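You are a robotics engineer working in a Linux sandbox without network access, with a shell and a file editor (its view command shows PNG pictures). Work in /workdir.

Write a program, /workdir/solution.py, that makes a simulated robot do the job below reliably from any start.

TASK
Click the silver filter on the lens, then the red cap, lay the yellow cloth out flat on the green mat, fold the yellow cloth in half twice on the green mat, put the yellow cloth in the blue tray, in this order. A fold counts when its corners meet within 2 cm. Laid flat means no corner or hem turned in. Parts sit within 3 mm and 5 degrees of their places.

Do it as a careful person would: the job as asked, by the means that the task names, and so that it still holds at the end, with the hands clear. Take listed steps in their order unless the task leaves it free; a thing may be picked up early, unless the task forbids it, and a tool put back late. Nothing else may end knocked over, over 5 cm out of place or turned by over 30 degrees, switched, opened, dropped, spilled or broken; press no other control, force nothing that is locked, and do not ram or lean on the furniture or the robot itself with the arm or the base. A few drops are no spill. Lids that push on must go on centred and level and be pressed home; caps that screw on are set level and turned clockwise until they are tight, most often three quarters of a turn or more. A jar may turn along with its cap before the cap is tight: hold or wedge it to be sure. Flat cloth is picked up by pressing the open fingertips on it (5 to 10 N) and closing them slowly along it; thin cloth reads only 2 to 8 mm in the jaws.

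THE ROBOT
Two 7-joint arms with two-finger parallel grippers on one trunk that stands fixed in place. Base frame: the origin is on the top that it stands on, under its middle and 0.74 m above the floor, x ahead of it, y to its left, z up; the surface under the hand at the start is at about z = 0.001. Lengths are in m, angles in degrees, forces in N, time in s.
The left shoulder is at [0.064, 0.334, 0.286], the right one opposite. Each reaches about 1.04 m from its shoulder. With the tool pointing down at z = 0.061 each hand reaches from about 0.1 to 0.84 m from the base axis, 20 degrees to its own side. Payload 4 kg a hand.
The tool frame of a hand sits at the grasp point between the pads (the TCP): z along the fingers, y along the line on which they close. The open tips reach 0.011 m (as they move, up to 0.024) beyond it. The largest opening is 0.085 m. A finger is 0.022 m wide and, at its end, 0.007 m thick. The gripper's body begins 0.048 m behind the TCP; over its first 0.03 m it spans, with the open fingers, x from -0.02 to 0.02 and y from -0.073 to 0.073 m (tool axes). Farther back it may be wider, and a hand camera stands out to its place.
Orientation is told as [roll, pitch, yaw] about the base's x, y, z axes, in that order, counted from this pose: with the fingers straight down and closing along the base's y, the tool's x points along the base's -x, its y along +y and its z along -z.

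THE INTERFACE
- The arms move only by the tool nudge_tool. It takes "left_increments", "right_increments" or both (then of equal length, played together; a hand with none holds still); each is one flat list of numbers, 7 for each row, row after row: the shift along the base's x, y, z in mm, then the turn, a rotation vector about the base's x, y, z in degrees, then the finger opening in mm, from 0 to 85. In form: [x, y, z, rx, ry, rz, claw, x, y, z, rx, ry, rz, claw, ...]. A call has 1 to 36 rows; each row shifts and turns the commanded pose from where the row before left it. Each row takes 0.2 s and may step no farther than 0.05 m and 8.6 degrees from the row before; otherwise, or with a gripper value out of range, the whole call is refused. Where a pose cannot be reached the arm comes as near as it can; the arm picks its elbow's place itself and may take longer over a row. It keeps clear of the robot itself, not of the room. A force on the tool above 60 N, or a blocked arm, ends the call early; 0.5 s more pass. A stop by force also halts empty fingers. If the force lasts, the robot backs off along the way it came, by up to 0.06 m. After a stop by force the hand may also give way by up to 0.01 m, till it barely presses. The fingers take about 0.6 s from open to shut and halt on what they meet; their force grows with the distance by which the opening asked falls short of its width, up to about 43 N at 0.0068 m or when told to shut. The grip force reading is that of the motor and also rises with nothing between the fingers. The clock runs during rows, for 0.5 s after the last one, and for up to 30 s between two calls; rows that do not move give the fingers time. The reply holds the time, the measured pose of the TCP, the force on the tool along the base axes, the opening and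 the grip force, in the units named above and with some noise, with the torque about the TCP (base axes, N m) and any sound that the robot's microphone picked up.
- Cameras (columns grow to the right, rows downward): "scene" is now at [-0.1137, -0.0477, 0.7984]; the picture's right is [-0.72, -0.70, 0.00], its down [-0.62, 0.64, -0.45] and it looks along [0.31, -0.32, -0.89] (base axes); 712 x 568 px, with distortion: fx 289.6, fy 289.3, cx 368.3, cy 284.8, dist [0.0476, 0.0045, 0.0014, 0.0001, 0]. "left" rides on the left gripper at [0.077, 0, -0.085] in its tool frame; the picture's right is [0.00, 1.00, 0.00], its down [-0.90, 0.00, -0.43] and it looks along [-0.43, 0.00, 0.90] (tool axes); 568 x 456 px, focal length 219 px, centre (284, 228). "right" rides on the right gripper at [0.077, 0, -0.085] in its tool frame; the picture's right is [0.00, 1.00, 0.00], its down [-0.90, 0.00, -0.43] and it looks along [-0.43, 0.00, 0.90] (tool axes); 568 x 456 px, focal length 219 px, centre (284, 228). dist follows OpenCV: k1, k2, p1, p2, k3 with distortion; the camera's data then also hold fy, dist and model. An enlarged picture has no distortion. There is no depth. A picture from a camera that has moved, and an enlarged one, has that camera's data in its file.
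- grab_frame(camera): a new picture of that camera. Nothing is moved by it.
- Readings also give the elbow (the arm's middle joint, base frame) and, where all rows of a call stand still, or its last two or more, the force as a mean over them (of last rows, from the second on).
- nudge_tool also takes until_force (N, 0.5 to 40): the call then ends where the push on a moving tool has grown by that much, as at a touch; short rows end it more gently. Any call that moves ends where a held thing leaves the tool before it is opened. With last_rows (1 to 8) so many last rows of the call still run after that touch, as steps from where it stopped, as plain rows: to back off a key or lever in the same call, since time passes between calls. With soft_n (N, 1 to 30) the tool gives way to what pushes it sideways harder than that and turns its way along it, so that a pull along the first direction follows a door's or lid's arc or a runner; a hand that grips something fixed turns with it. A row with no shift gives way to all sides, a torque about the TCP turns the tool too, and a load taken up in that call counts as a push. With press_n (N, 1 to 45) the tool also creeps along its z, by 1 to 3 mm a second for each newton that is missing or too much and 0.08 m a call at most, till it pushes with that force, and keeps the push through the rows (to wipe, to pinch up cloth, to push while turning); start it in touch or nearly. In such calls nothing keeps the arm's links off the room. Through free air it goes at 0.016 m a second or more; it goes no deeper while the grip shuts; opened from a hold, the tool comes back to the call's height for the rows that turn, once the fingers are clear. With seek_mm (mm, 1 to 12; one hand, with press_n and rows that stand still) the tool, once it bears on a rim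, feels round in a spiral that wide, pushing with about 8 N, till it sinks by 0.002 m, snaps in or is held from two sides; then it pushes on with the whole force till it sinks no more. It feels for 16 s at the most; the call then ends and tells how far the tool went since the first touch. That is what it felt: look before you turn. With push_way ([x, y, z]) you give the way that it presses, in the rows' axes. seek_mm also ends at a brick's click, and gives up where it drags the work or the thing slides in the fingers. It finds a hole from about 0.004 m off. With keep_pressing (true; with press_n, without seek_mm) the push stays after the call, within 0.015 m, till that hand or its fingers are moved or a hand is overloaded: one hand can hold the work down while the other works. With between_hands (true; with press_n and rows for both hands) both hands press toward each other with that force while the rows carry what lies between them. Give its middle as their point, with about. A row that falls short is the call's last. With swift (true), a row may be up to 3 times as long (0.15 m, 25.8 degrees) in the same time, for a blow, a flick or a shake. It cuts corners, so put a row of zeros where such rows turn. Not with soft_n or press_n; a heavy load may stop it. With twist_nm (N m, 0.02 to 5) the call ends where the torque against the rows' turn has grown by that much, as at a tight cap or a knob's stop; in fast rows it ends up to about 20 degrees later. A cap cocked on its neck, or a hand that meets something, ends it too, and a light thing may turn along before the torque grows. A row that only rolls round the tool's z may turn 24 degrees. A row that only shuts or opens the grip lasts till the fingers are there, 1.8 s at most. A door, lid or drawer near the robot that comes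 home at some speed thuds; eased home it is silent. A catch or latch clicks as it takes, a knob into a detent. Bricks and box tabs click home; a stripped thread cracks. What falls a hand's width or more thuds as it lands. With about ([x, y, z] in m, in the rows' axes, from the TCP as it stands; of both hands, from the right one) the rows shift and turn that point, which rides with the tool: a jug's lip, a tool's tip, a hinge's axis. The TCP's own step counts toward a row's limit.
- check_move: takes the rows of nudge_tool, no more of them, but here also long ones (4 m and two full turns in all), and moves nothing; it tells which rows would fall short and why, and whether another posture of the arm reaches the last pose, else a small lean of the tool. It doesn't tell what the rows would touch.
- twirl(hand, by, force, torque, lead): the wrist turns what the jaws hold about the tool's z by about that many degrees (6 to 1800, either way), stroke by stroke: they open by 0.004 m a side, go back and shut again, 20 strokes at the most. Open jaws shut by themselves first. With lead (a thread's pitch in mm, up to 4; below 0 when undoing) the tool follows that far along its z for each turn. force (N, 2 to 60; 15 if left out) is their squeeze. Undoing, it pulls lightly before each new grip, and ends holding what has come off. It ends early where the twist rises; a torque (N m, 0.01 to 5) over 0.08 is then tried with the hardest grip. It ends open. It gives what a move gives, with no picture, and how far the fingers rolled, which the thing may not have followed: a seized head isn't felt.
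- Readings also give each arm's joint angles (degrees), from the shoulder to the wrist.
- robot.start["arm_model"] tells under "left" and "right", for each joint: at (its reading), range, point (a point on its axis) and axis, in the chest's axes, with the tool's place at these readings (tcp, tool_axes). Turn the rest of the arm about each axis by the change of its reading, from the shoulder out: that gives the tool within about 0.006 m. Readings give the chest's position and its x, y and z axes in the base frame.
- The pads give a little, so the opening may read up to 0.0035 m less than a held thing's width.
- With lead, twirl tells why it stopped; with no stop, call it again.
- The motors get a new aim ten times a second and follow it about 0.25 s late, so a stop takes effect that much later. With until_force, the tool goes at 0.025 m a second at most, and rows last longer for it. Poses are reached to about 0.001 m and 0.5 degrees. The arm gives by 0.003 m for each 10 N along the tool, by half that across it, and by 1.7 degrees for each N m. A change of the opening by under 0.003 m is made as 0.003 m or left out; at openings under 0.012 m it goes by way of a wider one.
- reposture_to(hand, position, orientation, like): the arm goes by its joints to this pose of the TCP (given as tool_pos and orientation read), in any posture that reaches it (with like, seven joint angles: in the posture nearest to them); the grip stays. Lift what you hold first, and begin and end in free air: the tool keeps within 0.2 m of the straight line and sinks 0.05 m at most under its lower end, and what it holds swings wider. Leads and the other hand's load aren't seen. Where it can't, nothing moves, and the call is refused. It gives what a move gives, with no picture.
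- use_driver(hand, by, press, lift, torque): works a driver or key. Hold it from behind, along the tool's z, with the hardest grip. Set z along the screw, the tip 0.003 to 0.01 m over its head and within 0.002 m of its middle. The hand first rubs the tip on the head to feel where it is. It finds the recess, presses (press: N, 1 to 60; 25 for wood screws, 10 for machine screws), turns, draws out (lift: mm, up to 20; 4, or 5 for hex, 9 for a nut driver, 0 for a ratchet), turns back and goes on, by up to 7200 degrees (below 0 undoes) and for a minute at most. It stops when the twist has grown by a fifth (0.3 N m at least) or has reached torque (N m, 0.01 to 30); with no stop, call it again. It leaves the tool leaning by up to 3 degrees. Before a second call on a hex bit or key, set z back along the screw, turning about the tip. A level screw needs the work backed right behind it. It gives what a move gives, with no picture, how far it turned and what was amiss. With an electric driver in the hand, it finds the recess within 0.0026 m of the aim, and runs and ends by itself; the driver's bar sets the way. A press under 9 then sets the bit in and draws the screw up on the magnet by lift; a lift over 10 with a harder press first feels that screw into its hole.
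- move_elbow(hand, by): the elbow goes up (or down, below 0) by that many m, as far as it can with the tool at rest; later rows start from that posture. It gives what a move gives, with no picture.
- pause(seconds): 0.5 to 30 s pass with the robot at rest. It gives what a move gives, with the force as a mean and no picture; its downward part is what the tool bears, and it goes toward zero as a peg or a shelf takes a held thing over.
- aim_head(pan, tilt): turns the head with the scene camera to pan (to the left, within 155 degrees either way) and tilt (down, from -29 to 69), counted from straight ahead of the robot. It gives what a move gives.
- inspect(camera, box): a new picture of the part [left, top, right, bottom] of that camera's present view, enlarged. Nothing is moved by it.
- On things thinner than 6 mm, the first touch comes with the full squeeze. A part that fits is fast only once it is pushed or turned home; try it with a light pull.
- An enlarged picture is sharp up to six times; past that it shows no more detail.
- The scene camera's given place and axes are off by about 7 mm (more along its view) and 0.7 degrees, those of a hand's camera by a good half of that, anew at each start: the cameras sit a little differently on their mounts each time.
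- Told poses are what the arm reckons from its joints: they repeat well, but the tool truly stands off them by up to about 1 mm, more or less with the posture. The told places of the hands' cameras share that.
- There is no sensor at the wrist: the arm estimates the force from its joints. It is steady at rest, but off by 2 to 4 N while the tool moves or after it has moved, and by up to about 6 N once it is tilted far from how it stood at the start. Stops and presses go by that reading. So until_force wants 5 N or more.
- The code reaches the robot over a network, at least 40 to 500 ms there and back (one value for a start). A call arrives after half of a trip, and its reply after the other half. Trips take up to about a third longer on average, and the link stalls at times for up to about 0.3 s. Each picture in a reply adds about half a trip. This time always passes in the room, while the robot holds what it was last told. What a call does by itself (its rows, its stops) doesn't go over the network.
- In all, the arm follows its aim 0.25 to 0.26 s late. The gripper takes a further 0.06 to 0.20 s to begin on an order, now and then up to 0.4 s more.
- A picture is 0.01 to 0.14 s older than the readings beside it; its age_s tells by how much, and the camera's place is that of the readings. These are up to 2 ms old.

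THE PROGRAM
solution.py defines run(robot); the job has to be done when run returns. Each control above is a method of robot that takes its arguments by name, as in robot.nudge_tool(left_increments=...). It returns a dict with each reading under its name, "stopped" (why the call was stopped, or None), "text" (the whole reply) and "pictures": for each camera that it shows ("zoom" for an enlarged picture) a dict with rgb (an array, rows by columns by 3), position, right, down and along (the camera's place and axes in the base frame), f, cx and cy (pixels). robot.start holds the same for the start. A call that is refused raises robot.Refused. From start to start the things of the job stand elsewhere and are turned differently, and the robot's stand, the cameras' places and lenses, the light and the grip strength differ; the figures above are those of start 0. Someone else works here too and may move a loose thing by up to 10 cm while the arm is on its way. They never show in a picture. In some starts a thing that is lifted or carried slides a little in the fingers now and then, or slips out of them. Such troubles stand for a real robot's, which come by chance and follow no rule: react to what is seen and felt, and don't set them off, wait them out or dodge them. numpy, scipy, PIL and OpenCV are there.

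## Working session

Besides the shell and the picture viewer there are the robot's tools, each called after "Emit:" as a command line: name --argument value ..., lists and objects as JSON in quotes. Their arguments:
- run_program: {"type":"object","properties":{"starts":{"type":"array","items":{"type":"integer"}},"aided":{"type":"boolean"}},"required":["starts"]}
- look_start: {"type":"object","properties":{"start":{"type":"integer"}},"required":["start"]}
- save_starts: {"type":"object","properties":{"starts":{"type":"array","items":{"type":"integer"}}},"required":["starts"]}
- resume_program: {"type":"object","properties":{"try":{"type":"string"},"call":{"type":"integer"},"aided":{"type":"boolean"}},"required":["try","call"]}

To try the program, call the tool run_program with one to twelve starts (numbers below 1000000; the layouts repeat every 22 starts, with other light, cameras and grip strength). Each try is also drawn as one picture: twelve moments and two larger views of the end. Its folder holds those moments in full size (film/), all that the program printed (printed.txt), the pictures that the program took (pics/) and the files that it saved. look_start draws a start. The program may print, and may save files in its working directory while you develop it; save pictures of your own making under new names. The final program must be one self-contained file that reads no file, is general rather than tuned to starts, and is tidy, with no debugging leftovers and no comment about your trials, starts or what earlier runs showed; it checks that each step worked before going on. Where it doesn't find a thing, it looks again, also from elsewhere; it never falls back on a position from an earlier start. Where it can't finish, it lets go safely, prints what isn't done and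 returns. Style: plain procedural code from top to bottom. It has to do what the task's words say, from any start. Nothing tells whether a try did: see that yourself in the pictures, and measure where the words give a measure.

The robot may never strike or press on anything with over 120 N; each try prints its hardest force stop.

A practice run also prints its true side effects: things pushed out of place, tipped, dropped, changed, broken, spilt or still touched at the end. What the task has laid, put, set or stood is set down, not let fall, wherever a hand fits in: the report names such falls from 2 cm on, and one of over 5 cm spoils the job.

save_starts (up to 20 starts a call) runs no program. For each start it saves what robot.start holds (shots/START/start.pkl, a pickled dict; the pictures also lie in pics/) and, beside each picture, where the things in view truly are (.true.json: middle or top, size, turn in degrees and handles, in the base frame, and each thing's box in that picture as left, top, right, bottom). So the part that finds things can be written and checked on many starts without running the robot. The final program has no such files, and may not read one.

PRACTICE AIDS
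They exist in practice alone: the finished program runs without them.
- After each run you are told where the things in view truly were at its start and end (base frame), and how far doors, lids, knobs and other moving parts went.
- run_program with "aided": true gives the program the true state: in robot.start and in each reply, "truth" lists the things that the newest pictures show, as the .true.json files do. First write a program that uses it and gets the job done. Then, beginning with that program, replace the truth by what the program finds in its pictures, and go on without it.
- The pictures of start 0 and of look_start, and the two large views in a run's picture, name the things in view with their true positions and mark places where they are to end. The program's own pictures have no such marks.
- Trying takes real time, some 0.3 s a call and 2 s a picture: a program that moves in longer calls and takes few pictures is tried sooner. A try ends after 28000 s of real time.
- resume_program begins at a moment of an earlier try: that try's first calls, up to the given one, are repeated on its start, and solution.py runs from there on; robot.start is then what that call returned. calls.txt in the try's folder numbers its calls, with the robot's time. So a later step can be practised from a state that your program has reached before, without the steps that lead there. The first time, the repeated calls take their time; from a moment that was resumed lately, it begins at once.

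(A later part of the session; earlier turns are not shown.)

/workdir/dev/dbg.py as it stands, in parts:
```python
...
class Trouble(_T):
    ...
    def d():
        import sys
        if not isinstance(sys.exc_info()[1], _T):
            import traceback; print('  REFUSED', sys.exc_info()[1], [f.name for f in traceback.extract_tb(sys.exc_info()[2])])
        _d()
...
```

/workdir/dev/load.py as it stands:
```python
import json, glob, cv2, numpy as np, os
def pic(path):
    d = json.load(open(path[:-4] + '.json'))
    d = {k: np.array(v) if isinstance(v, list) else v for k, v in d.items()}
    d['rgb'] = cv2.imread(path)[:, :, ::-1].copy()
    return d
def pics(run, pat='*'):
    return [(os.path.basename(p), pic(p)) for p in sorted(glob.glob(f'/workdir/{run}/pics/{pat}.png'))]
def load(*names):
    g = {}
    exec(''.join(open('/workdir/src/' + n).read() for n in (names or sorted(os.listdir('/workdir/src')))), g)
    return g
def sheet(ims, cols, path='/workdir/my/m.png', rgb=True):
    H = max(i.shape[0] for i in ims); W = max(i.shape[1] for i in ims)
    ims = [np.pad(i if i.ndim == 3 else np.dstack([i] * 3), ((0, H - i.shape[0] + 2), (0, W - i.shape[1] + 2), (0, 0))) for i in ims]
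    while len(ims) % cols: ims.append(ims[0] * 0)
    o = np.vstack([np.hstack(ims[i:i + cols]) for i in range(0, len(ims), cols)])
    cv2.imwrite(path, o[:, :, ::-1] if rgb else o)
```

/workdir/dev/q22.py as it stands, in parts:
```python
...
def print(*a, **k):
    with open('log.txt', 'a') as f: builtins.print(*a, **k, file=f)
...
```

Emit:
run_program --starts '[1,3,4,5,7,8,9,13,14,16,19,21]' --aided true

```text
start 1: the program ran to its end; ended at 541 s after 183 calls; force stops 0; side effects: none; picture: runs/105_start1/film.png
truly, at the start (base frame, m): zoom lens middle [0.279, -0.128, 0.033], turned 11.0 degrees; silver filter middle [0.104, -0.129, 0.011], turned -93.0 degrees; red cap middle [0.191, -0.051, 0.007], turned -89.0 degrees; yellow cloth middle [0.192, -0.42, 0.012], its own corners [[0.036, -0.458, 0.015], [0.142, -0.629, 0.003], [0.293, -0.351, 0.003], [0.306, -0.248, 0.01]], 43% lying open; green mat top [0.228, -0.43, 0.002], turned 90.0 degrees; lens tray top [0.116, -0.829, 0.004], turned -92.0 degrees; white stock carton middle [0.563, -0.24, 0.03], turned -86.0 degrees; dust blower middle [0.568, -0.37, 0.063], turned 90.0 degrees; white stock carton middle [0.558, -0.6, 0.038], turned -84.0 degrees; dusting brush middle [0.549, -0.481, 0.004], turned -65.0 degrees; wiring chart middle [0.517, 0.315, 0.133], turned -90.0 degrees; white stock carton middle [0.57, -0.678, 0.038], turned -93.0 degrees
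truly, at the end (base frame, m): zoom lens middle [0.279, -0.128, 0.033], turned 8.0 degrees; silver filter middle [0.279, -0.128, 0.067], turned -86.0 degrees; red cap middle [0.279, -0.128, 0.075], turned -108.0 degrees; yellow cloth middle [0.108, -0.825, 0.01], its own corners [[0.022, -0.894, 0.01], [0.028, -0.905, 0.005], [0.021, -0.912, 0.014], [0.02, -0.911, 0.012]], 26% lying open; green mat top [0.228, -0.43, 0.002], turned 90.0 degrees; lens tray top [0.116, -0.829, 0.004], turned -92.0 degrees; wiring chart middle [0.517, 0.315, 0.133], turned -90.0 degrees; blue tray middle [0.116, -0.829, 0.014], turned -92.0 degrees; white stock carton middle [0.558, -0.756, 0.038], turned -88.0 degrees; white stock carton middle [0.57, -0.678, 0.038], turned -93.0 degrees; blue patch plug middle [0.138, 0.095, 0.008], turned -25.0 degrees; white stock carton middle [0.558, -0.6, 0.038], turned -84.0 degrees; green patch plug middle [0.103, 0.12, 0.008], turned -25.0 degrees

start 3: the program ran to its end; ended at 694 s after 252 calls; force stops 0; side effects: none; picture: runs/105_start3/film.png
truly, at the start (base frame, m): zoom lens middle [0.227, -0.059, 0.033], turned -151.0 degrees; silver filter middle [0.128, -0.099, 0.011], turned 117.0 degrees; red cap middle [0.02, -0.126, 0.007], turned 120.0 degrees; yellow cloth middle [0.238, -0.47, 0.012], its own corners [[0.097, -0.547, 0.015], [0.243, -0.685, 0.003], [0.319, -0.378, 0.003], [0.306, -0.275, 0.01]], 43% lying open; green mat top [0.228, -0.43, 0.002], turned 90.0 degrees; lens tray top [0.145, -0.835, 0.004], turned -87.0 degrees; white stock carton middle [0.558, -0.6, 0.038], turned -84.0 degrees; dusting brush middle [0.548, -0.481, 0.004], turned -65.0 degrees; dust blower middle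 [0.568, -0.37, 0.063], turned 90.0 degrees; white stock carton middle [0.57, -0.678, 0.038], turned -93.0 degrees; white stock carton middle [0.563, -0.24, 0.03], turned -86.0 degrees; white stock carton middle [0.558, -0.756, 0.038], turned -88.0 degrees
truly, at the end (base frame, m): zoom lens middle [0.226, -0.06, 0.033], turned -151.0 degrees; silver filter middle [0.226, -0.06, 0.067], turned 102.0 degrees; red cap middle [0.226, -0.06, 0.075], turned 75.0 degrees; yellow cloth middle [0.196, -0.372, 0.011], its own corners [[0.091, -0.558, 0.003], [0.346, -0.52, 0.003], [0.267, -0.175, 0.007], [0.201, -0.246, 0.003]], 55% lying open; green mat top [0.228, -0.43, 0.002], turned 90.0 degrees; lens tray top [0.145, -0.835, 0.004], turned -87.0 degrees; wiring chart middle [0.517, 0.315, 0.133], turned -90.0 degrees; dust blower middle [0.568, -0.37, 0.063], turned 90.0 degrees; dusting brush middle [0.548, -0.481, 0.004], turned -65.0 degrees; white stock carton middle [0.558, -0.6, 0.038], turned -84.0 degrees; white stock carton middle [0.563, -0.24, 0.03], turned -86.0 degrees; blue patch plug middle [0.138, 0.095, 0.008], turned -25.0 degrees; green patch plug middle [0.103, 0.12, 0.008], turned -25.0 degrees

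start 4: the program ran to its end; ended at 757 s after 252 calls; force stops 0; side effects: none; picture: runs/105_start4/film.png
truly, at the start (base frame, m): zoom lens middle [0.031, -0.12, 0.033], turned -42.0 degrees; silver filter middle [0.328, -0.086, 0.011], turned -64.0 degrees; red cap middle [0.101, -0.037, 0.007], turned -78.0 degrees; yellow cloth middle [0.281, -0.451, 0.012], its own corners [[0.162, -0.557, 0.015], [0.334, -0.659, 0.003], [0.341, -0.345, 0.003], [0.305, -0.246, 0.011]], 42% lying open; green mat top [0.228, -0.43, 0.002], turned 90.0 degrees; lens tray top [0.108, -0.834, 0.004], turned -89.0 degrees; white stock carton middle [0.558, -0.6, 0.038], turned -84.0 degrees; dust blower middle [0.568, -0.37, 0.063], turned 90.0 degrees; dusting brush middle [0.548, -0.481, 0.004], turned -65.0 degrees; white stock carton middle [0.57, -0.678, 0.038], turned -93.0 degrees; white stock carton middle [0.563, -0.24, 0.03], turned -86.0 degrees; white stock carton middle [0.558, -0.756, 0.038], turned -88.0 degrees; wiring chart middle [0.517, 0.315, 0.133], turned -90.0 degrees
truly, at the end (base frame, m): zoom lens middle [0.032, -0.12, 0.033], turned -42.0 degrees; silver filter middle [0.032, -0.12, 0.067], turned 20.0 degrees; red cap middle [0.032, -0.12, 0.075], turned -30.0 degrees; yellow cloth middle [0.11, -0.827, 0.01], its own corners [[0.038, -0.927, 0.006], [0.057, -0.905, 0.005], [0.038, -0.917, 0.013], [0.034, -0.919, 0.012]], 26% lying open; green mat top [0.228, -0.43, 0.002], turned 90.0 degrees; lens tray top [0.108, -0.834, 0.004], turned -89.0 degrees; wiring chart middle [0.517, 0.315, 0.133], turned -90.0 degrees; blue tray middle [0.108, -0.834, 0.014], turned -89.0 degrees; white stock carton middle [0.558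, -0.756, 0.038], turned -88.0 degrees; white stock carton middle [0.57, -0.678, 0.038], turned -93.0 degrees; blue patch plug middle [0.138, 0.095, 0.008], turned -25.0 degrees; white stock carton middle [0.558, -0.6, 0.038], turned -84.0 degrees; green patch plug middle [0.103, 0.12, 0.008], turned -25.0 degrees

start 5: the program ran to its end; ended at 589 s after 182 calls; force stops 0; side effects: none; picture: runs/105_start5/film.png
truly, at the start (base frame, m): zoom lens middle [0.299, -0.083, 0.033], turned -56.0 degrees; silver filter middle [0.148, -0.071, 0.011], turned -176.0 degrees; red cap middle [0.052, -0.103, 0.007], turned 61.0 degrees; yellow cloth middle [0.249, -0.392, 0.012], its own corners [[0.138, -0.507, 0.015], [0.318, -0.596, 0.003], [0.3, -0.281, 0.003], [0.255, -0.186, 0.01]], 42% lying open; green mat top [0.228, -0.43, 0.002], turned 90.0 degrees; lens tray top [0.142, -0.843, 0.004], turned -88.0 degrees; white stock carton middle [0.558, -0.6, 0.038], turned -84.0 degrees; dusting brush middle [0.549, -0.481, 0.004], turned -65.0 degrees; white stock carton middle [0.57, -0.678, 0.038], turned -93.0 degrees; dust blower middle [0.568, -0.37, 0.063], turned 90.0 degrees; white stock carton middle [0.558, -0.756, 0.038], turned -88.0 degrees; white stock carton middle [0.563, -0.24, 0.03], turned -86.0 degrees; white stock carton middle [0.57, -0.834, 0.038], turned -99.0 degrees; wiring chart middle [0.517, 0.315, 0.133], turned -90.0 degrees
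truly, at the end (base frame, m): zoom lens middle [0.299, -0.084, 0.033], turned -56.0 degrees; silver filter middle [0.299, -0.084, 0.067], turned 161.0 degrees; red cap middle [0.031, -0.047, 0.007], turned 66.0 degrees; yellow cloth middle [0.249, -0.392, 0.012], its own corners [[0.138, -0.507, 0.015], [0.318, -0.596, 0.003], [0.3, -0.281, 0.003], [0.255, -0.186, 0.01]], 42% lying open; green mat top [0.228, -0.43, 0.002], turned 90.0 degrees; lens tray top [0.142, -0.843, 0.004], turned -88.0 degrees; yellow patch plug middle [0.068, 0.075, 0.008], turned -25.0 degrees; red patch plug middle [-0.002, 0.085, 0.008], turned -25.0 degrees; blue patch plug middle [0.138, 0.095, 0.008], turned -25.0 degrees; white patch plug middle [0.033, 0.13, 0.008], turned -25.0 degrees; green patch plug middle [0.103, 0.12, 0.008], turned -25.0 degrees; dust blower middle [0.568, -0.37, 0.063], turned 90.0 degrees; dusting brush middle [0.549, -0.481, 0.004], turned -65.0 degrees; white stock carton middle [0.558, -0.6, 0.038], turned -84.0 degrees; white stock carton middle [0.563, -0.24, 0.03], turned -86.0 degrees; white stock carton middle [0.57, -0.678, 0.038], turned -93.0 degrees

start 7: the program ran to its end; ended at 746 s after 270 calls; force stops 0; side effects: none; picture: runs/105_start7/film.png
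truly, at the start (base frame, m): zoom lens middle [0.348, -0.041, 0.033], turned -134.0 degrees; silver filter middle [0.174, -0.042, 0.011], turned 27.0 degrees; red cap middle [0.083, -0.083, 0.007], turned 136.0 degrees; yellow cloth middle [0.225, -0.4, 0.012], its own corners [[0.116, -0.517, 0.015], [0.297, -0.602, 0.003], [0.274, -0.287, 0.003], [0.228, -0.193, 0.011]], 43% lying open; green mat top [0.228, -0.38, 0.002], turned 90.0 degrees; lens tray top [0.158, -0.793, 0.004], turned -89.0 degrees; white stock carton middle [0.558, -0.55, 0.038], turned -84.0 degrees; dust blower middle [0.568, -0.32, 0.063], turned 90.0 degrees; dusting brush middle [0.549, -0.431, 0.004], turned -65.0 degrees; white stock carton middle [0.57, -0.628, 0.038], turned -93.0 degrees; white stock carton middle [0.563, -0.19, 0.03], turned -86.0 degrees; white stock carton middle [0.558, -0.706, 0.038], turned -88.0 degrees
truly, at the end (base frame, m): zoom lens middle [0.348, -0.043, 0.033], turned -133.0 degrees; silver filter middle [0.348, -0.043, 0.067], turned -8.0 degrees; red cap middle [0.348, -0.043, 0.075], turned 168.0 degrees; yellow cloth middle [0.366, -0.246, 0.007], its own corners [[0.264, -0.326, 0.005], [0.294, -0.329, 0.007], [0.275, -0.328, 0.008], [0.278, -0.319, 0.017]], 27% lying open; green mat top [0.228, -0.38, 0.002], turned 90.0 degrees; lens tray top [0.158, -0.793, 0.004], turned -89.0 degrees; wiring chart middle [0.517, 0.365, 0.133], turned -90.0 degrees; dust blower middle [0.568, -0.32, 0.063], turned 90.0 degrees; dusting brush middle [0.549, -0.431, 0.004], turned -65.0 degrees; blue patch plug middle [0.138, 0.145, 0.008], turned -25.0 degrees; white stock carton middle [0.558, -0.55, 0.038], turned -84.0 degrees; green patch plug middle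 [0.103, 0.17, 0.008], turned -25.0 degrees; white stock carton middle [0.563, -0.19, 0.03], turned -86.0 degrees

start 8: the program ran to its end; ended at 779 s after 277 calls; force stops 0; side effects: none; picture: runs/105_start8/film.png
truly, at the start (base frame, m): zoom lens middle [0.32, -0.108, 0.033], turned 14.0 degrees; silver filter middle [0.175, -0.077, 0.011], turned -94.0 degrees; red cap middle [0.033, -0.103, 0.007], turned -178.0 degrees; yellow cloth middle [0.241, -0.431, 0.012], its own corners [[0.087, -0.478, 0.015], [0.202, -0.643, 0.003], [0.339, -0.359, 0.003], [0.346, -0.254, 0.01]], 43% lying open; green mat top [0.228, -0.43, 0.002], turned 90.0 degrees; lens tray top [0.244, -0.833, 0.004], turned -88.0 degrees; dust blower middle [0.568, -0.37, 0.063], turned 90.0 degrees; dusting brush middle [0.549, -0.481, 0.004], turned -65.0 degrees; white stock carton middle [0.558, -0.6, 0.038], turned -84.0 degrees; white stock carton middle [0.563, -0.24, 0.03], turned -86.0 degrees; white stock carton middle [0.57, -0.678, 0.038], turned -93.0 degrees
truly, at the end (base frame, m): zoom lens middle [0.32, -0.108, 0.033], turned 14.0 degrees; silver filter middle [0.32, -0.108, 0.067], turned -127.0 degrees; red cap middle [0.32, -0.108, 0.075], turned -148.0 degrees; yellow cloth middle [0.257, -0.338, 0.006], its own corners [[0.26, -0.212, 0.004], [0.323, -0.131, 0.019], [0.459, -0.445, 0.01], [0.155, -0.541, 0.009]], 74% lying open; green mat top [0.228, -0.43, 0.002], turned 90.0 degrees; lens tray top [0.244, -0.833, 0.004], turned -88.0 degrees; blue patch plug middle [0.138, 0.095, 0.008], turned -25.0 degrees; dust blower middle [0.568, -0.37, 0.063], turned 90.0 degrees; dusting brush middle [0.549, -0.481, 0.004],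 turned -65.0 degrees; white stock carton middle [0.558, -0.6, 0.038], turned -84.0 degrees; green patch plug middle [0.103, 0.12, 0.008], turned -25.0 degrees; yellow patch plug middle [0.068, 0.075, 0.008], turned -25.0 degrees; white stock carton middle [0.563, -0.24, 0.03], turned -86.0 degrees; white stock carton middle [0.57, -0.678, 0.038], turned -93.0 degrees; white patch plug middle [0.033, 0.13, 0.008], turned -25.0 degrees; wiring chart middle [0.517, 0.315, 0.133], turned -90.0 degrees

start 9: the program ran to its end; ended at 599 s after 201 calls; force stops 0; side effects: none; picture: runs/105_start9/film.png
truly, at the start (base frame, m): zoom lens middle [0.22, -0.1, 0.033], turned -141.0 degrees; silver filter middle [0.315, -0.089, 0.011], turned 118.0 degrees; red cap middle [0.056, -0.096, 0.007], turned 95.0 degrees; yellow cloth middle [0.198, -0.467, 0.012], its own corners [[0.061, -0.549, 0.015], [0.211, -0.681, 0.003], [0.276, -0.372, 0.003], [0.259, -0.27, 0.011]], 43% lying open; green mat top [0.228, -0.43, 0.002], turned 90.0 degrees; lens tray top [0.137, -0.838, 0.004], turned -89.0 degrees; white stock carton middle [0.558, -0.6, 0.038], turned -84.0 degrees; white stock carton middle [0.57, -0.678, 0.038], turned -93.0 degrees; dusting brush middle [0.548, -0.481, 0.004], turned -65.0 degrees; dust blower middle [0.568, -0.37, 0.063], turned 90.0 degrees; white stock carton middle [0.558, -0.756, 0.038], turned -88.0 degrees; white stock carton middle [0.563, -0.24, 0.03], turned -86.0 degrees; white stock carton middle [0.57, -0.834, 0.038], turned -99.0 degrees; wiring chart middle [0.517, 0.315, 0.133], turned -90.0 degrees
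truly, at the end (base frame, m): zoom lens middle [0.219, -0.101, 0.033], turned -142.0 degrees; silver filter middle [0.219, -0.101, 0.067], turned 132.0 degrees; red cap middle [0.219, -0.101, 0.075], turned 109.0 degrees; yellow cloth middle [0.136, -0.834, 0.009], its own corners [[0.052, -0.922, 0.009], [0.055, -0.91, 0.006], [0.047, -0.915, 0.009], [0.049, -0.92, 0.009]], 27% lying open; green mat top [0.228, -0.43, 0.002], turned 90.0 degrees; lens tray top [0.137, -0.838, 0.004], turned -89.0 degrees; wiring chart middle [0.517, 0.315, 0.133], turned -90.0 degrees; blue tray middle [0.137, -0.838, 0.014], turned -89.0 degrees; white stock carton middle [0.558, -0.756, 0.038], turned -88.0 degrees; white stock carton middle [0.57, -0.678, 0.038], turned -93.0 degrees; blue patch plug middle [0.138, 0.095, 0.008], turned -25.0 degrees; white stock carton middle [0.558, -0.6, 0.038], turned -84.0 degrees; green patch plug middle [0.103, 0.12, 0.008], turned -25.0 degrees

start 13: the program ran to its end; ended at 744 s after 280 calls; force stops 0; side effects: none; picture: runs/105_start13/film.png
truly, at the start (base frame, m): zoom lens middle [0.218, -0.102, 0.033], turned -106.0 degrees; silver filter middle [0.383, -0.082, 0.011], turned 40.0 degrees; red cap middle [0.118, -0.02, 0.007], turned -52.0 degrees; yellow cloth middle [0.237, -0.42, 0.012], its own corners [[0.108, -0.515, 0.015], [0.271, -0.631, 0.003], [0.306, -0.319, 0.003], [0.278, -0.217, 0.011]], 43% lying open; green mat top [0.228, -0.43, 0.002], turned 90.0 degrees; lens tray top [0.142, -0.832, 0.004], turned -95.0 degrees; white stock carton middle [0.558, -0.6, 0.038], turned -84.0 degrees; white stock carton middle [0.57, -0.678, 0.038], turned -93.0 degrees; dusting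 brush middle [0.549, -0.481, 0.004], turned -65.0 degrees; white stock carton middle [0.558, -0.756, 0.038], turned -88.0 degrees; dust blower middle [0.568, -0.37, 0.063], turned 90.0 degrees; white stock carton middle [0.563, -0.24, 0.03], turned -86.0 degrees; white stock carton middle [0.57, -0.834, 0.038], turned -99.0 degrees
truly, at the end (base frame, m): zoom lens middle [0.218, -0.103, 0.033], turned -106.0 degrees; silver filter middle [0.218, -0.103, 0.067], turned 62.0 degrees; red cap middle [0.218, -0.103, 0.075], turned -86.0 degrees; yellow cloth middle [0.255, -0.332, 0.007], its own corners [[0.458, -0.478, 0.003], [0.161, -0.515, 0.005], [0.185, -0.222, 0.013], [0.352, -0.225, 0.003]], 74% lying open; green mat top [0.228, -0.43, 0.002], turned 90.0 degrees; lens tray top [0.142, -0.832, 0.004], turned -95.0 degrees; wiring chart middle [0.517, 0.315, 0.133], turned -90.0 degrees; dust blower middle [0.568, -0.37, 0.063], turned 90.0 degrees; dusting brush middle [0.549, -0.481, 0.004], turned -65.0 degrees; white stock carton middle [0.558, -0.6, 0.038], turned -84.0 degrees; white stock carton middle [0.563, -0.24, 0.03], turned -86.0 degrees; blue patch plug middle [0.138, 0.095, 0.008], turned -25.0 degrees; green patch plug middle [0.103, 0.12, 0.008], turned -25.0 degrees

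start 14: the program ran to its end; ended at 851 s after 283 calls; force stops 0; side effects: none; picture: runs/105_start14/film.png
truly, at the start (base frame, m): zoom lens middle [0.224, -0.127, 0.033], turned -163.0 degrees; silver filter middle [0.39, -0.061, 0.011], turned -35.0 degrees; red cap middle [0.077, -0.094, 0.007], turned 51.0 degrees; yellow cloth middle [0.238, -0.425, 0.012], its own corners [[0.104, -0.513, 0.015], [0.26, -0.639, 0.003], [0.311, -0.327, 0.003], [0.288, -0.225, 0.01]], 43% lying open; green mat top [0.228, -0.43, 0.002], turned 90.0 degrees; lens tray top [0.168, -0.824, 0.004], turned -90.0 degrees; dust blower middle [0.568, -0.37, 0.063], turned 90.0 degrees; dusting brush middle [0.549, -0.481, 0.004], turned -65.0 degrees; white stock carton middle [0.558, -0.6, 0.038], turned -84.0 degrees; white stock carton middle [0.57, -0.678, 0.038], turned -93.0 degrees; white stock carton middle [0.563, -0.24, 0.03], turned -86.0 degrees; white stock carton middle [0.558, -0.756, 0.038], turned -88.0 degrees; white stock carton middle [0.57, -0.834, 0.038], turned -99.0 degrees
truly, at the end (base frame, m): zoom lens middle [0.223, -0.128, 0.033], turned -162.0 degrees; silver filter middle [0.223, -0.128, 0.067], turned -20.0 degrees; red cap middle [0.223, -0.128, 0.075], turned 68.0 degrees; yellow cloth middle [0.172, -0.386, 0.017], its own corners [[0.289, -0.26, 0.016], [0.212, -0.23, 0.015], [0.105, -0.438, 0.005], [0.219, -0.478, 0.003]], 28% lying open; green mat top [0.228, -0.43, 0.002], turned 90.0 degrees; lens tray top [0.168, -0.824, 0.004], turned -90.0 degrees; wiring chart middle [0.517, 0.315, 0.133], turned -90.0 degrees; dust blower middle [0.568, -0.37, 0.063], turned 90.0 degrees; dusting brush middle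 [0.549, -0.481, 0.004], turned -65.0 degrees; white stock carton middle [0.558, -0.6, 0.038], turned -84.0 degrees; blue patch plug middle [0.138, 0.095, 0.008], turned -25.0 degrees; white stock carton middle [0.563, -0.24, 0.03], turned -86.0 degrees; green patch plug middle [0.103, 0.12, 0.008], turned -25.0 degrees

start 16: the program ran to its end; ended at 751 s after 272 calls; force stops 0; side effects: none; picture: runs/105_start16/film.png
truly, at the start (base frame, m): zoom lens middle [0.327, -0.115, 0.033], turned -40.0 degrees; silver filter middle [0.238, -0.057, 0.011], turned 100.0 degrees; red cap middle [0.063, -0.083, 0.007], turned -76.0 degrees; yellow cloth middle [0.205, -0.458, 0.012], its own corners [[0.061, -0.527, 0.015], [0.198, -0.673, 0.003], [0.292, -0.371, 0.003], [0.284, -0.267, 0.01]], 43% lying open; green mat top [0.228, -0.43, 0.002], turned 90.0 degrees; lens tray top [0.14, -0.829, 0.004], turned -87.0 degrees; dust blower middle [0.568, -0.37, 0.063], turned 90.0 degrees; white stock carton middle [0.558, -0.6, 0.038], turned -84.0 degrees; dusting brush middle [0.549, -0.481, 0.004], turned -65.0 degrees; white stock carton middle [0.57, -0.678, 0.038], turned -93.0 degrees; white stock carton middle [0.563, -0.24, 0.03], turned -86.0 degrees; white stock carton middle [0.558, -0.756, 0.038], turned -88.0 degrees
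truly, at the end (base frame, m): zoom lens middle [0.327, -0.115, 0.033], turned -38.0 degrees; silver filter middle [0.327, -0.115, 0.067], turned 94.0 degrees; red cap middle [0.327, -0.115, 0.075], turned -42.0 degrees; yellow cloth middle [0.297, -0.371, 0.004], its own corners [[0.125, -0.56, 0.013], [0.46, -0.542, 0.003], [0.465, -0.196, 0.008], [0.131, -0.214, 0.003]], 98% lying open; green mat top [0.228, -0.43, 0.002], turned 90.0 degrees; wiring chart middle [0.517, 0.315, 0.133], turned -90.0 degrees; dust blower middle [0.568, -0.37, 0.063], turned 90.0 degrees; dusting brush middle [0.549, -0.481, 0.004], turned -65.0 degrees; white stock carton middle [0.558, -0.6, 0.038], turned -84.0 degrees; white stock carton middle [0.563, -0.24, 0.03], turned -86.0 degrees; blue patch plug middle [0.138, 0.095, 0.008], turned -25.0 degrees; green patch plug middle [0.103, 0.12, 0.008], turned -25.0 degrees

start 19: the program ran to its end; ended at 985 s after 327 calls; force stops 0; side effects: none; picture: runs/105_start19/film.png
truly, at the start (base frame, m): zoom lens middle [0.258, -0.101, 0.033], turned 176.0 degrees; silver filter middle [0.188, -0.049, 0.011], turned 4.0 degrees; red cap middle [0.019, -0.102, 0.007], turned 128.0 degrees; yellow cloth middle [0.245, -0.418, 0.012], its own corners [[0.103, -0.492, 0.015], [0.245, -0.633, 0.003], [0.327, -0.327, 0.003], [0.316, -0.224, 0.01]], 43% lying open; green mat top [0.228, -0.43, 0.002], turned 90.0 degrees; lens tray top [0.148, -0.835, 0.004], turned -90.0 degrees; white stock carton middle [0.558, -0.6, 0.038], turned -84.0 degrees; white stock carton middle [0.57, -0.678, 0.038], turned -93.0 degrees; white stock carton middle [0.558, -0.756, 0.038], turned -88.0 degrees; white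 stock carton middle [0.563, -0.24, 0.03], turned -86.0 degrees; dusting brush middle [0.548, -0.481, 0.004], turned -65.0 degrees; white stock carton middle [0.57, -0.834, 0.038], turned -99.0 degrees; dust blower middle [0.568, -0.37, 0.063], turned 90.0 degrees; wiring chart middle [0.517, 0.315, 0.133], turned -90.0 degrees
truly, at the end (base frame, m): zoom lens middle [0.256, -0.101, 0.033], turned 177.0 degrees; silver filter middle [0.256, -0.101, 0.067], turned -2.0 degrees; red cap middle [0.256, -0.101, 0.075], turned 160.0 degrees; yellow cloth middle [0.278, -0.626, 0.018], its own corners [[0.436, -0.51, 0.003], [0.284, -0.564, 0.027], [0.263, -0.636, 0.025], [0.22, -0.588, 0.003]], 24% lying open; green mat top [0.228, -0.43, 0.002], turned 90.0 degrees; lens tray top [0.148, -0.836, 0.004], turned -90.0 degrees; wiring chart middle [0.517, 0.315, 0.133], turned -90.0 degrees; white stock carton middle [0.558, -0.6, 0.038], turned -84.0 degrees; white stock carton middle [0.57, -0.678, 0.038], turned -93.0 degrees; white stock carton middle [0.558, -0.756, 0.038], turned -88.0 degrees; blue tray middle [0.148, -0.836, 0.014], turned -90.0 degrees; dusting brush middle [0.548, -0.481, 0.004], turned -65.0 degrees; blue patch plug middle [0.138, 0.095, 0.008], turned -25.0 degrees; white stock carton middle [0.57, -0.834, 0.038], turned -99.0 degrees; green patch plug middle [0.103, 0.12, 0.008], turned -25.0 degrees

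start 21: the program ran to its end; ended at 876 s after 288 calls; force stops 0; side effects: none; picture: runs/105_start21/film.png
truly, at the start (base frame, m): zoom lens middle [0.221, -0.414, 0.033], turned -91.0 degrees; silver filter middle [0.351, -0.466, 0.011], turned 24.0 degrees; red cap middle [0.262, -0.517, 0.007], turned 67.0 degrees; yellow cloth middle [0.142, -0.064, 0.012], its own corners [[0.24, 0.064, 0.015], [0.051, 0.131, 0.003], [0.105, -0.181, 0.003], [0.16, -0.269, 0.011]], 43% lying open; green mat top [0.172, -0.07, 0.002], turned -90.0 degrees; lens tray top [0.306, 0.344, 0.004], turned 88.0 degrees; red patch plug middle [0.402, -0.585, 0.008], turned 155.0 degrees; white patch plug middle [0.367, -0.63, 0.008], turned 155.0 degrees; yellow patch plug middle [0.332, -0.575, 0.008], turned 155.0 degrees; green patch plug middle [0.297, -0.62, 0.008], turned 155.0 degrees; blue patch plug middle [0.262, -0.595, 0.008], turned 155.0 degrees
truly, at the end (base frame, m): zoom lens middle [0.223, -0.414, 0.033], turned -91.0 degrees; silver filter middle [0.223, -0.414, 0.067], turned 21.0 degrees; red cap middle [0.223, -0.414, 0.075], turned 82.0 degrees; yellow cloth middle [0.284, 0.119, 0.036], its own corners [[0.206, 0.142, 0.012], [0.198, 0.182, 0.009], [0.207, 0.195, 0.02], [0.28, 0.123, 0.008]], 16% lying open; green mat top [0.172, -0.07, 0.002], turned -90.0 degrees; lens tray top [0.294, 0.217, 0.006], turned 90.0 degrees; blue tray middle [0.294, 0.217, 0.016], turned 90.0 degrees
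```

```bash
cd /workdir; python3 dev/lg.py 105 | cut -c1-1500
```

```text
1| f#37 c#53 #61:0.43 Dhf #85:0.77 L #107:1.01 F #127:0.53<6/22> F #168:0.27<15/16> I {539 lies_in_tray True} end<18/18>
3| f#32 c#47 #57:0.43 Dhf #83:0.80 L #106:1.02 F #126:0.53<29/30> Dhh #147:0.41 Dfh #168:0.64 L #189:1.00 F #209:0.53<27/27> Dhh #230:0.42 Dfh :0.57<257/257> {LIMIT} end<257/257>
4| !{5 (right ): held thing left tool} {TROUBLE 83 the filter has slipped or the lens has moved } !{heard: thud', ' 14 (right ): held thing left tool} {TROUBLE 180 the filter has slipped or the lens has moved } f#88 c#103 #111:0.42 Dhf #133:0.72 Dhf #155:0.61 Dhh #177:0.97 F #197:0.51<25/25> F #238:0.26<17/18> I {756 lies_in_tray True} end<29/29>
5| f#32 {TROUBLE 111 the fingers missed the cap } {TROUBLE 192 the cap is no longer where it was } {TROUBLE 271 the cap is no longer where it was } {TROUBLE 350 the cap is no longer where it was } {TROUBLE 429 the cap is no longer where it was } {TROUBLE 507 the cap is no longer where it was } {TROUBLE 586 the cap is no longer where it was } {Stopped, as the cap is no longer where it was. Not done: click the cap on; lay the cloth flat; fold } end<>
7| f#32 c#48 #57:0.44 Dhf #79:0.78 L #101:0.99 F #121:0.57<33/35> Dhf #142:0.55<203/203> L #164:0.97 Dhh #186:0.93 L #207:1.03 F #227:0.54<27/27> F :0.28<30/30> {LIMIT} end<30/30>
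8| f#32 c#48 #57:0.43 Dhf #79:0.71 Dff #101:0.70 Dhh #123:0.91 DfhmrmrmrTROUBLE393thefingersdidnotcatchthecloth[([0.419,- #150:0.89 Dhh!433.2['lefthandoutofreach,approachedasfarasthearmcan:row3(row3:thearmwouldmeettheothera {[24, 77]} #173:1.00 L #196:0.99 F #216:0.52<45/45> Dhh #241:0.70 Dhfmlml :0.76 {LIMIT} end<>
9| f#32 c#48 #59:0.43 Dhf #81:0.77 L #104:0.94 Dhh #125:0.98 F #145:0.52<13/13> F #186:0.27<13/15> I {597 lies_in_tray True} end<12/12>
13| {TROUBLE 76 the fingers missed the filter } f#58 c#73 #81:0.43 Dhf #103:0.73 Dhf #128:0.88 L #151:0.99 F #171:0.53<20/20> Dhh #192:0.43 Dfh #213:0.53<304/304> Dhf #235:0.80 Dhh #257:0.82 Dhf :0.76 {LIMIT} end<>
14| f#32 c#48 #57:0.43 Dhf #81:0.77 L #104:1.01 F #124:0.54<25/27> F #165:0.27<193/196> Dff #187:0.26<194/194> UfmrmrmrTROUBLE608thefingersdidnotcatchthecloth[([0.238,-0 #211:0.29<206/206> DffmlmlmlTROUBLE674thefingersdidnotcatchthecloth[([0.19,-0.42 #238:0.31<191/192> Dff #260:0.27<270/270> Dfh :0.29<256/256> {LIMIT} end<256/256>
16| f#37 !{heard: snap, snap']} c#53 #64:0.43 Dhf!177.2['righthandoutofreach,approachedasfarasthearmcan:row1(row1:joint4atitsend(1isatthe {miss ['right', 'left']    ! 187.1 ['right hand out of reach, approached as far as the arm can: row 9} {[39, 31]} #94:0.85 L #116:1.01 F #136:0.53<32/32> Dhh #157:0.39 Dfh #179:0.65 Dhf #201:1.04 Dhf!559.2["lefthandoutofreach,approachedasfarasthearmcan:row2(row2:thearmwouldmeettherobot' !{left  out of reach, approached as far as arm can: row 1 (row 1: arm would meet robot's b} !{right upper arm leant on something, up to 24 N']} {miss ['left']    ! 567.8 ['the left wrist leant on something, up to 22 N']} !{left  out of reach, approached as far as arm can: row 1 (row 1: arm would meet other arm} !{left  out of reach, approached as far as arm can: row 1 (row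 1: arm would meet other arm} !{left  out of reach, approached as far as arm can: row 1 (row 1: arm would meet robot's b} {miss ['left']    ! 580.3 ['the left wrist leant on something, up to 11 N', 'stopped in row 7 (left h} !{left  out of reach, approached as far as arm can: row 1 (row 1: arm would meet other arm} !{left  out of reach, approached as far as arm can: row 1 (row 1: arm would meet other arm} !{left  out of reach, approached as far as arm can: row 1 (row 1: arm would meet robot's b} {miss ['left']    ! 587.5 ['the left wrist leant on something, up to 16 N']} !{left  out of reach, approached as far as arm can: row 1 (row 1: arm would meet other arm} {TROUBLE 588 the fingers did 
19| {TROUBLE 81 the fingers missed the filter } f#58 c#74 #83:0.43 Dhf #109:0.81 L #133:1.00 F #153:0.55<44/45> F #195:0.29<45/45> Dfh #217:0.31<127/127> Uf!667.2['stoppedinrow5(righthand):theheldthingleftthetool;thecommandedposeisnowthemeasured {miss ['right']    ! 677.3 ['stopped in row 4 (right hand): the held thing left the tool; the command} {miss ['right'] [46]} #245:0.23<210/210> Dffml!779.2['stoppedinrow9(lefthand):theheldthingleftthetool;thecommandedposeisno {[106, 103]} {TROUBLE 781 the cloth has slipped from the fingers } #269:0.20<199/201> DffmlmlmlTROUBLE874thefingersdidnotcatchthecloth[([0.262,-0.6 #298:0.21<212/212> Dffmlml!950.9['stoppedinrow7(lefthand):theheldthingleftthetool;thecomma {[61, 232]} {TROUBLE 953 the cloth has slipped from the fingers } :0.23<229/229> {LIMIT} end<229/229>
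21| f#32 c#47 #57:0.45 Dfh #81:0.79 Dhh !{left upper arm leant on something, up to 24 N', 'hardest press of base, trunk or arm so} !{hardest press of base, trunk or arm so far: 36 N']} !{hardest press of base, trunk or arm so far: 36 N']} !{hardest press of base, trunk or arm so far: 36 N']} !{hardest press of base, trunk or arm so far: 36 N']} !{hardest press of base, trunk or arm so far: 36 N']} !{hardest press of base, trunk or arm so far: 36 N']} #104:0.92 L!293.3['hardestpressofbase,trunkorarmsofar:36N'] !{hardest press of base, trunk or arm so far: 36 N']} !{hardest press of base, trunk or arm so far: 36 N']} {[27, 45]} !{hardest press of base, trunk or arm so far: 36 N']} !{hardest press of base, trunk or arm so far: 36 N']} !{hardest press of base, trunk or arm so far: 36 N']} !{hardest press of base, trunk or arm so far: 36 N']} !{hardest press of base, trunk or arm so far: 36 N']} !{hardest press of base, trunk or arm so far: 36 N']} !{hardest press of base, trunk or arm so far: 36 N']} !{hardest press of base, trunk or arm so far: 36 N']} !{hardest press of base, trunk or arm so far: 36 N']} #129:1.02 F!361.3['hardestpressofbase,trunkorarmsofar:36N'] !{hardest press of base, trunk or arm so far: 36 N']} !{hardest press of base, trunk or arm so far: 36 N']} {[25, 27]} !{hardest press of base, trunk or arm so far: 36 N']} !{hardest press of base, trunk or arm so far: 36 N', " 5 (left ): force on tool changed by} !{hardest press of base, trunk or arm so far: 36 N']} !
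```

```bash
cd /workdir; cat > dev/f1.py <<'E'
import sys,glob,re,ast,numpy as np
for run in sys.argv[1:]:
  for R in sorted(glob.glob('/workdir/runs/%s_*'%run),key=lambda r:int(r.split('start')[1])):
    L=[l.strip() for l in open(R+'/log.txt')]; prev=None
    for i,l in enumerate(L):
        q=re.search(r'see_cloth.*\(a([\d.]+).*,(\[\[.*\]\])\)\)',l)
        if q:
            cur=(float(q[1]),np.array(ast.literal_eval(q[2])))
            if prev and prev[0]>0.9 and pin and cur[0]<0.62:
                C=prev[1][:,:2]; E=cur[1]
                nr,fr,fl,nl=[np.argmax(C@np.array(d)) for d in ((-1,-1),(1,-1),(1,1),(-1,1))]
                mr,ml=(C[nr]+C[fr])/2,(C[nl]+C[fl])/2
                print(R[14:].ljust(12),'yaw',pin[0][2:],pin[1][2:],w,'pinch-mid x',pin[0][0]-mr[0],pin[1][0]-ml[0],'| flat sides',[int(np.linalg.norm(C[a]-C[b])) for a,b in ((nr,fr),(nl,fl),(nr,nl),(fr,fl))],'skew',int((C[fr]+C[fl]-C[nr]-C[nl])[1]/2),int((C[nl]+C[fl]-C[nr]-C[fr])[0]/2),'| near-far R',E[nr]-E[fr],'L',E[nl]-E[fl])
            prev=cur; pin=None
        q=re.match(r'fold\S* (\[\(.*?\)\])\s*(.*)',l)
        if q: pin=ast.literal_eval(q[1]); w=q[2]
E
python3 dev/f1.py 103 104 105 | cut -c1-220
```

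```text
103_start0   yaw (90, 0, 0) (90, 0, 0) [27, 24] pinch-mid x -0.5 1.5 | flat sides [345, 351, 353, 346] skew 3 -2 | near-far R [-1 -9  2] L [-8 -7  0]
103_start2   yaw (90, 0, 0) (90, 0, 0) [36, 24] pinch-mid x 0.5 -0.5 | flat sides [347, 351, 357, 344] skew 6 1 | near-far R [-23 -12 -12] L [-4 -6  1]
103_start10  yaw (90, 0, 0) (90, 0, 0) [26, 26] pinch-mid x -2.0 0.0 | flat sides [346, 348, 348, 346] skew 2 -3 | near-far R [ 2 -9  4] L [-7 -8  1]
103_start11  yaw (89, 0, 0) (89, 0, 0) [24, 27] pinch-mid x 1.0 0.0 | flat sides [344, 338, 353, 344] skew 3 5 | near-far R [-23 -12  -9] L [-3 -7  0]
103_start13  yaw (90, 0, 0) (90, 0, 0) [27, 32] pinch-mid x 0.0 -0.5 | flat sides [348, 351, 355, 344] skew 4 -1 | near-far R [-4 -9  0] L [-7 -7  2]
104_start0   yaw (91, 0, 0) (91, 0, 0) [24, 24] pinch-mid x -3.0 -2.0 | flat sides [342, 346, 347, 346] skew 1 -5 | near-far R [ 4 -6  2] L [-6 -7  4]
104_start2   yaw (270, 0, 0) (270, 0, 0) [27, 36] pinch-mid x 142.0 144.0 | flat sides [346, 340, 355, 346] skew 4 -2 | near-far R [  1  -2 -11] L [ 12   3 -10]
104_start3   yaw (270, 0, 0) (270, 0, 0) [28, 32] pinch-mid x 143.0 144.5 | flat sides [346, 347, 356, 344] skew 3 0 | near-far R [ -7  -1 -14] L [ 4  6 -7]
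104_start4   yaw (91, 0, 0) (91, 0, 0) [29, 26] pinch-mid x 3.0 0.0 | flat sides [348, 354, 348, 336] skew 2 0 | near-far R [-1  8  3] L [-2  5  2]
104_start6   yaw (89, 0, 0) (89, 0, 0) [29, 29] pinch-mid x -5.5 -4.0 | flat sides [341, 330, 348, 345] skew 4 3 | near-far R [-7 -8 17] L [ -1 -13   3]
104_start10  yaw (90, 0, 0) (90, 0, 0) [26, 26] pinch-mid x 0.5 -1.0 | flat sides [341, 340, 349, 343] skew 6 0 | near-far R [ 1 -9  2] L [ 1 -9  3]
104_start11  yaw (89, 0, 0) (89, 0, 0) [24, 24] pinch-mid x -1.0 -1.5 | flat sides [346, 339, 349, 342] skew -1 8 | near-far R [ 0 -8  4] L [ 1 -7  2]
104_start12  yaw (90, 0, 0) (90, 0, 0) [28, 36] pinch-mid x -4.5 -3.0 | flat sides [343, 350, 356, 346] skew 6 -1 | near-far R [ -2 -10   5] L [-2 -6  1]
105_start1   yaw (91, 0, 0) (91, 0, 0) [24, 24] pinch-mid x -1.5 -2.0 | flat sides [343, 350, 352, 332] skew 11 -3 | near-far R [ 5 -4 22] L [-2 -5  1]
105_start3   yaw (91, 0, 0) (91, 0, 0) [40, 24] pinch-mid x -1.5 -1.5 | flat sides [349, 347, 358, 347] skew 4 -4 | near-far R [ 12 -27  -9] L [  3 -18   6]
105_start3   yaw (90, 0, 0) (90, 0, 0) [24, 24] pinch-mid x -3.5 -4.0 | flat sides [345, 342, 350, 344] skew 15 1 | near-far R [ 11 -25  -3] L [ -1 -27   7]
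105_start4   yaw (90, 0, 0) (90, 0, 0) [29, 26] pinch-mid x -5.0 -2.0 | flat sides [346, 340, 334, 348] skew 17 -4 | near-far R [  4 -12   7] L [  3 -25   4]
105_start7   yaw (92, 0, 0) (92, 0, 0) [27, 27] pinch-mid x 4.0 -3.0 | flat sides [313, 350, 355, 337] skew 25 -6 | near-far R [ 25 -23 -11] L [ 21 -12  -4]
105_start7   yaw (91, 0, 0) (91, 0, 0) [27, 30] pinch-mid x -4.0 -1.5 | flat sides [334, 353, 353, 351] skew 4 -7 | near-far R [27 -1 -3] L [-1 -8 10]
105_start8   yaw (90, 0, 0) (90, 0, 0) [28, 24] pinch-mid x 2.0 1.0 | flat sides [330, 349, 335, 346] skew 21 2 | near-far R [-37 -27  -4] L [  0 -38  -6]
105_start9   yaw (90, 0, 0) (90, 0, 0) [26, 23] pinch-mid x -4.0 -1.0 | flat sides [346, 344, 352, 343] skew 4 0 | near-far R [ -6 -12   0] L [-4 -6  5]
105_start13  yaw (90, 0, 0) (90, 0, 0) [25, 25] pinch-mid x -3.0 -2.0 | flat sides [342, 340, 346, 349] skew 13 1 | near-far R [  5 -14  -3] L [ -3 -20   0]
105_start14  yaw (91, 0, 0) (91, 0, 0) [20, 41] pinch-mid x -4.0 -3.0 | flat sides [346, 348, 355, 346] skew 9 -4 | near-far R [-3  6  9] L [24  9 -9]
105_start16  yaw (89, 0, 0) (89, 0, 0) [23, 23] pinch-mid x -3.0 1.5 | flat sides [342, 351, 355, 331] skew 3 2 | near-far R [ 13 -30  -2] L [ -1 -21  10]
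105_start19  yaw (90, 0, 0) (90, 0, 0) [34, 23] pinch-mid x -2.5 -2.0 | flat sides [347, 352, 353, 346] skew 6 0 | near-far R [ 33 -30  -6] L [ -3 -25   4]
105_start21  yaw (269, 0, 0) (89, 0, 0) ! 361.3 ['hardest press of base, trunk or arm so far: 36 N'] pinch-mid x -6.5 -4.5 | flat sides [341, 341, 351, 343] skew -11 2 | near-far R [ 9 12 16] L [ 1 11 11]
```

```bash
cd /workdir; python3 dev/t7.py 6 0.55 104_start10:1:4 104_start12:1:4 105_start3:1:4 105_start16:1:4 105_start19:1:4 105_start14:1:4 105_start1:1:4 105_start13:2:5 2>&1 | tail -3
```

```text
(no output)
```

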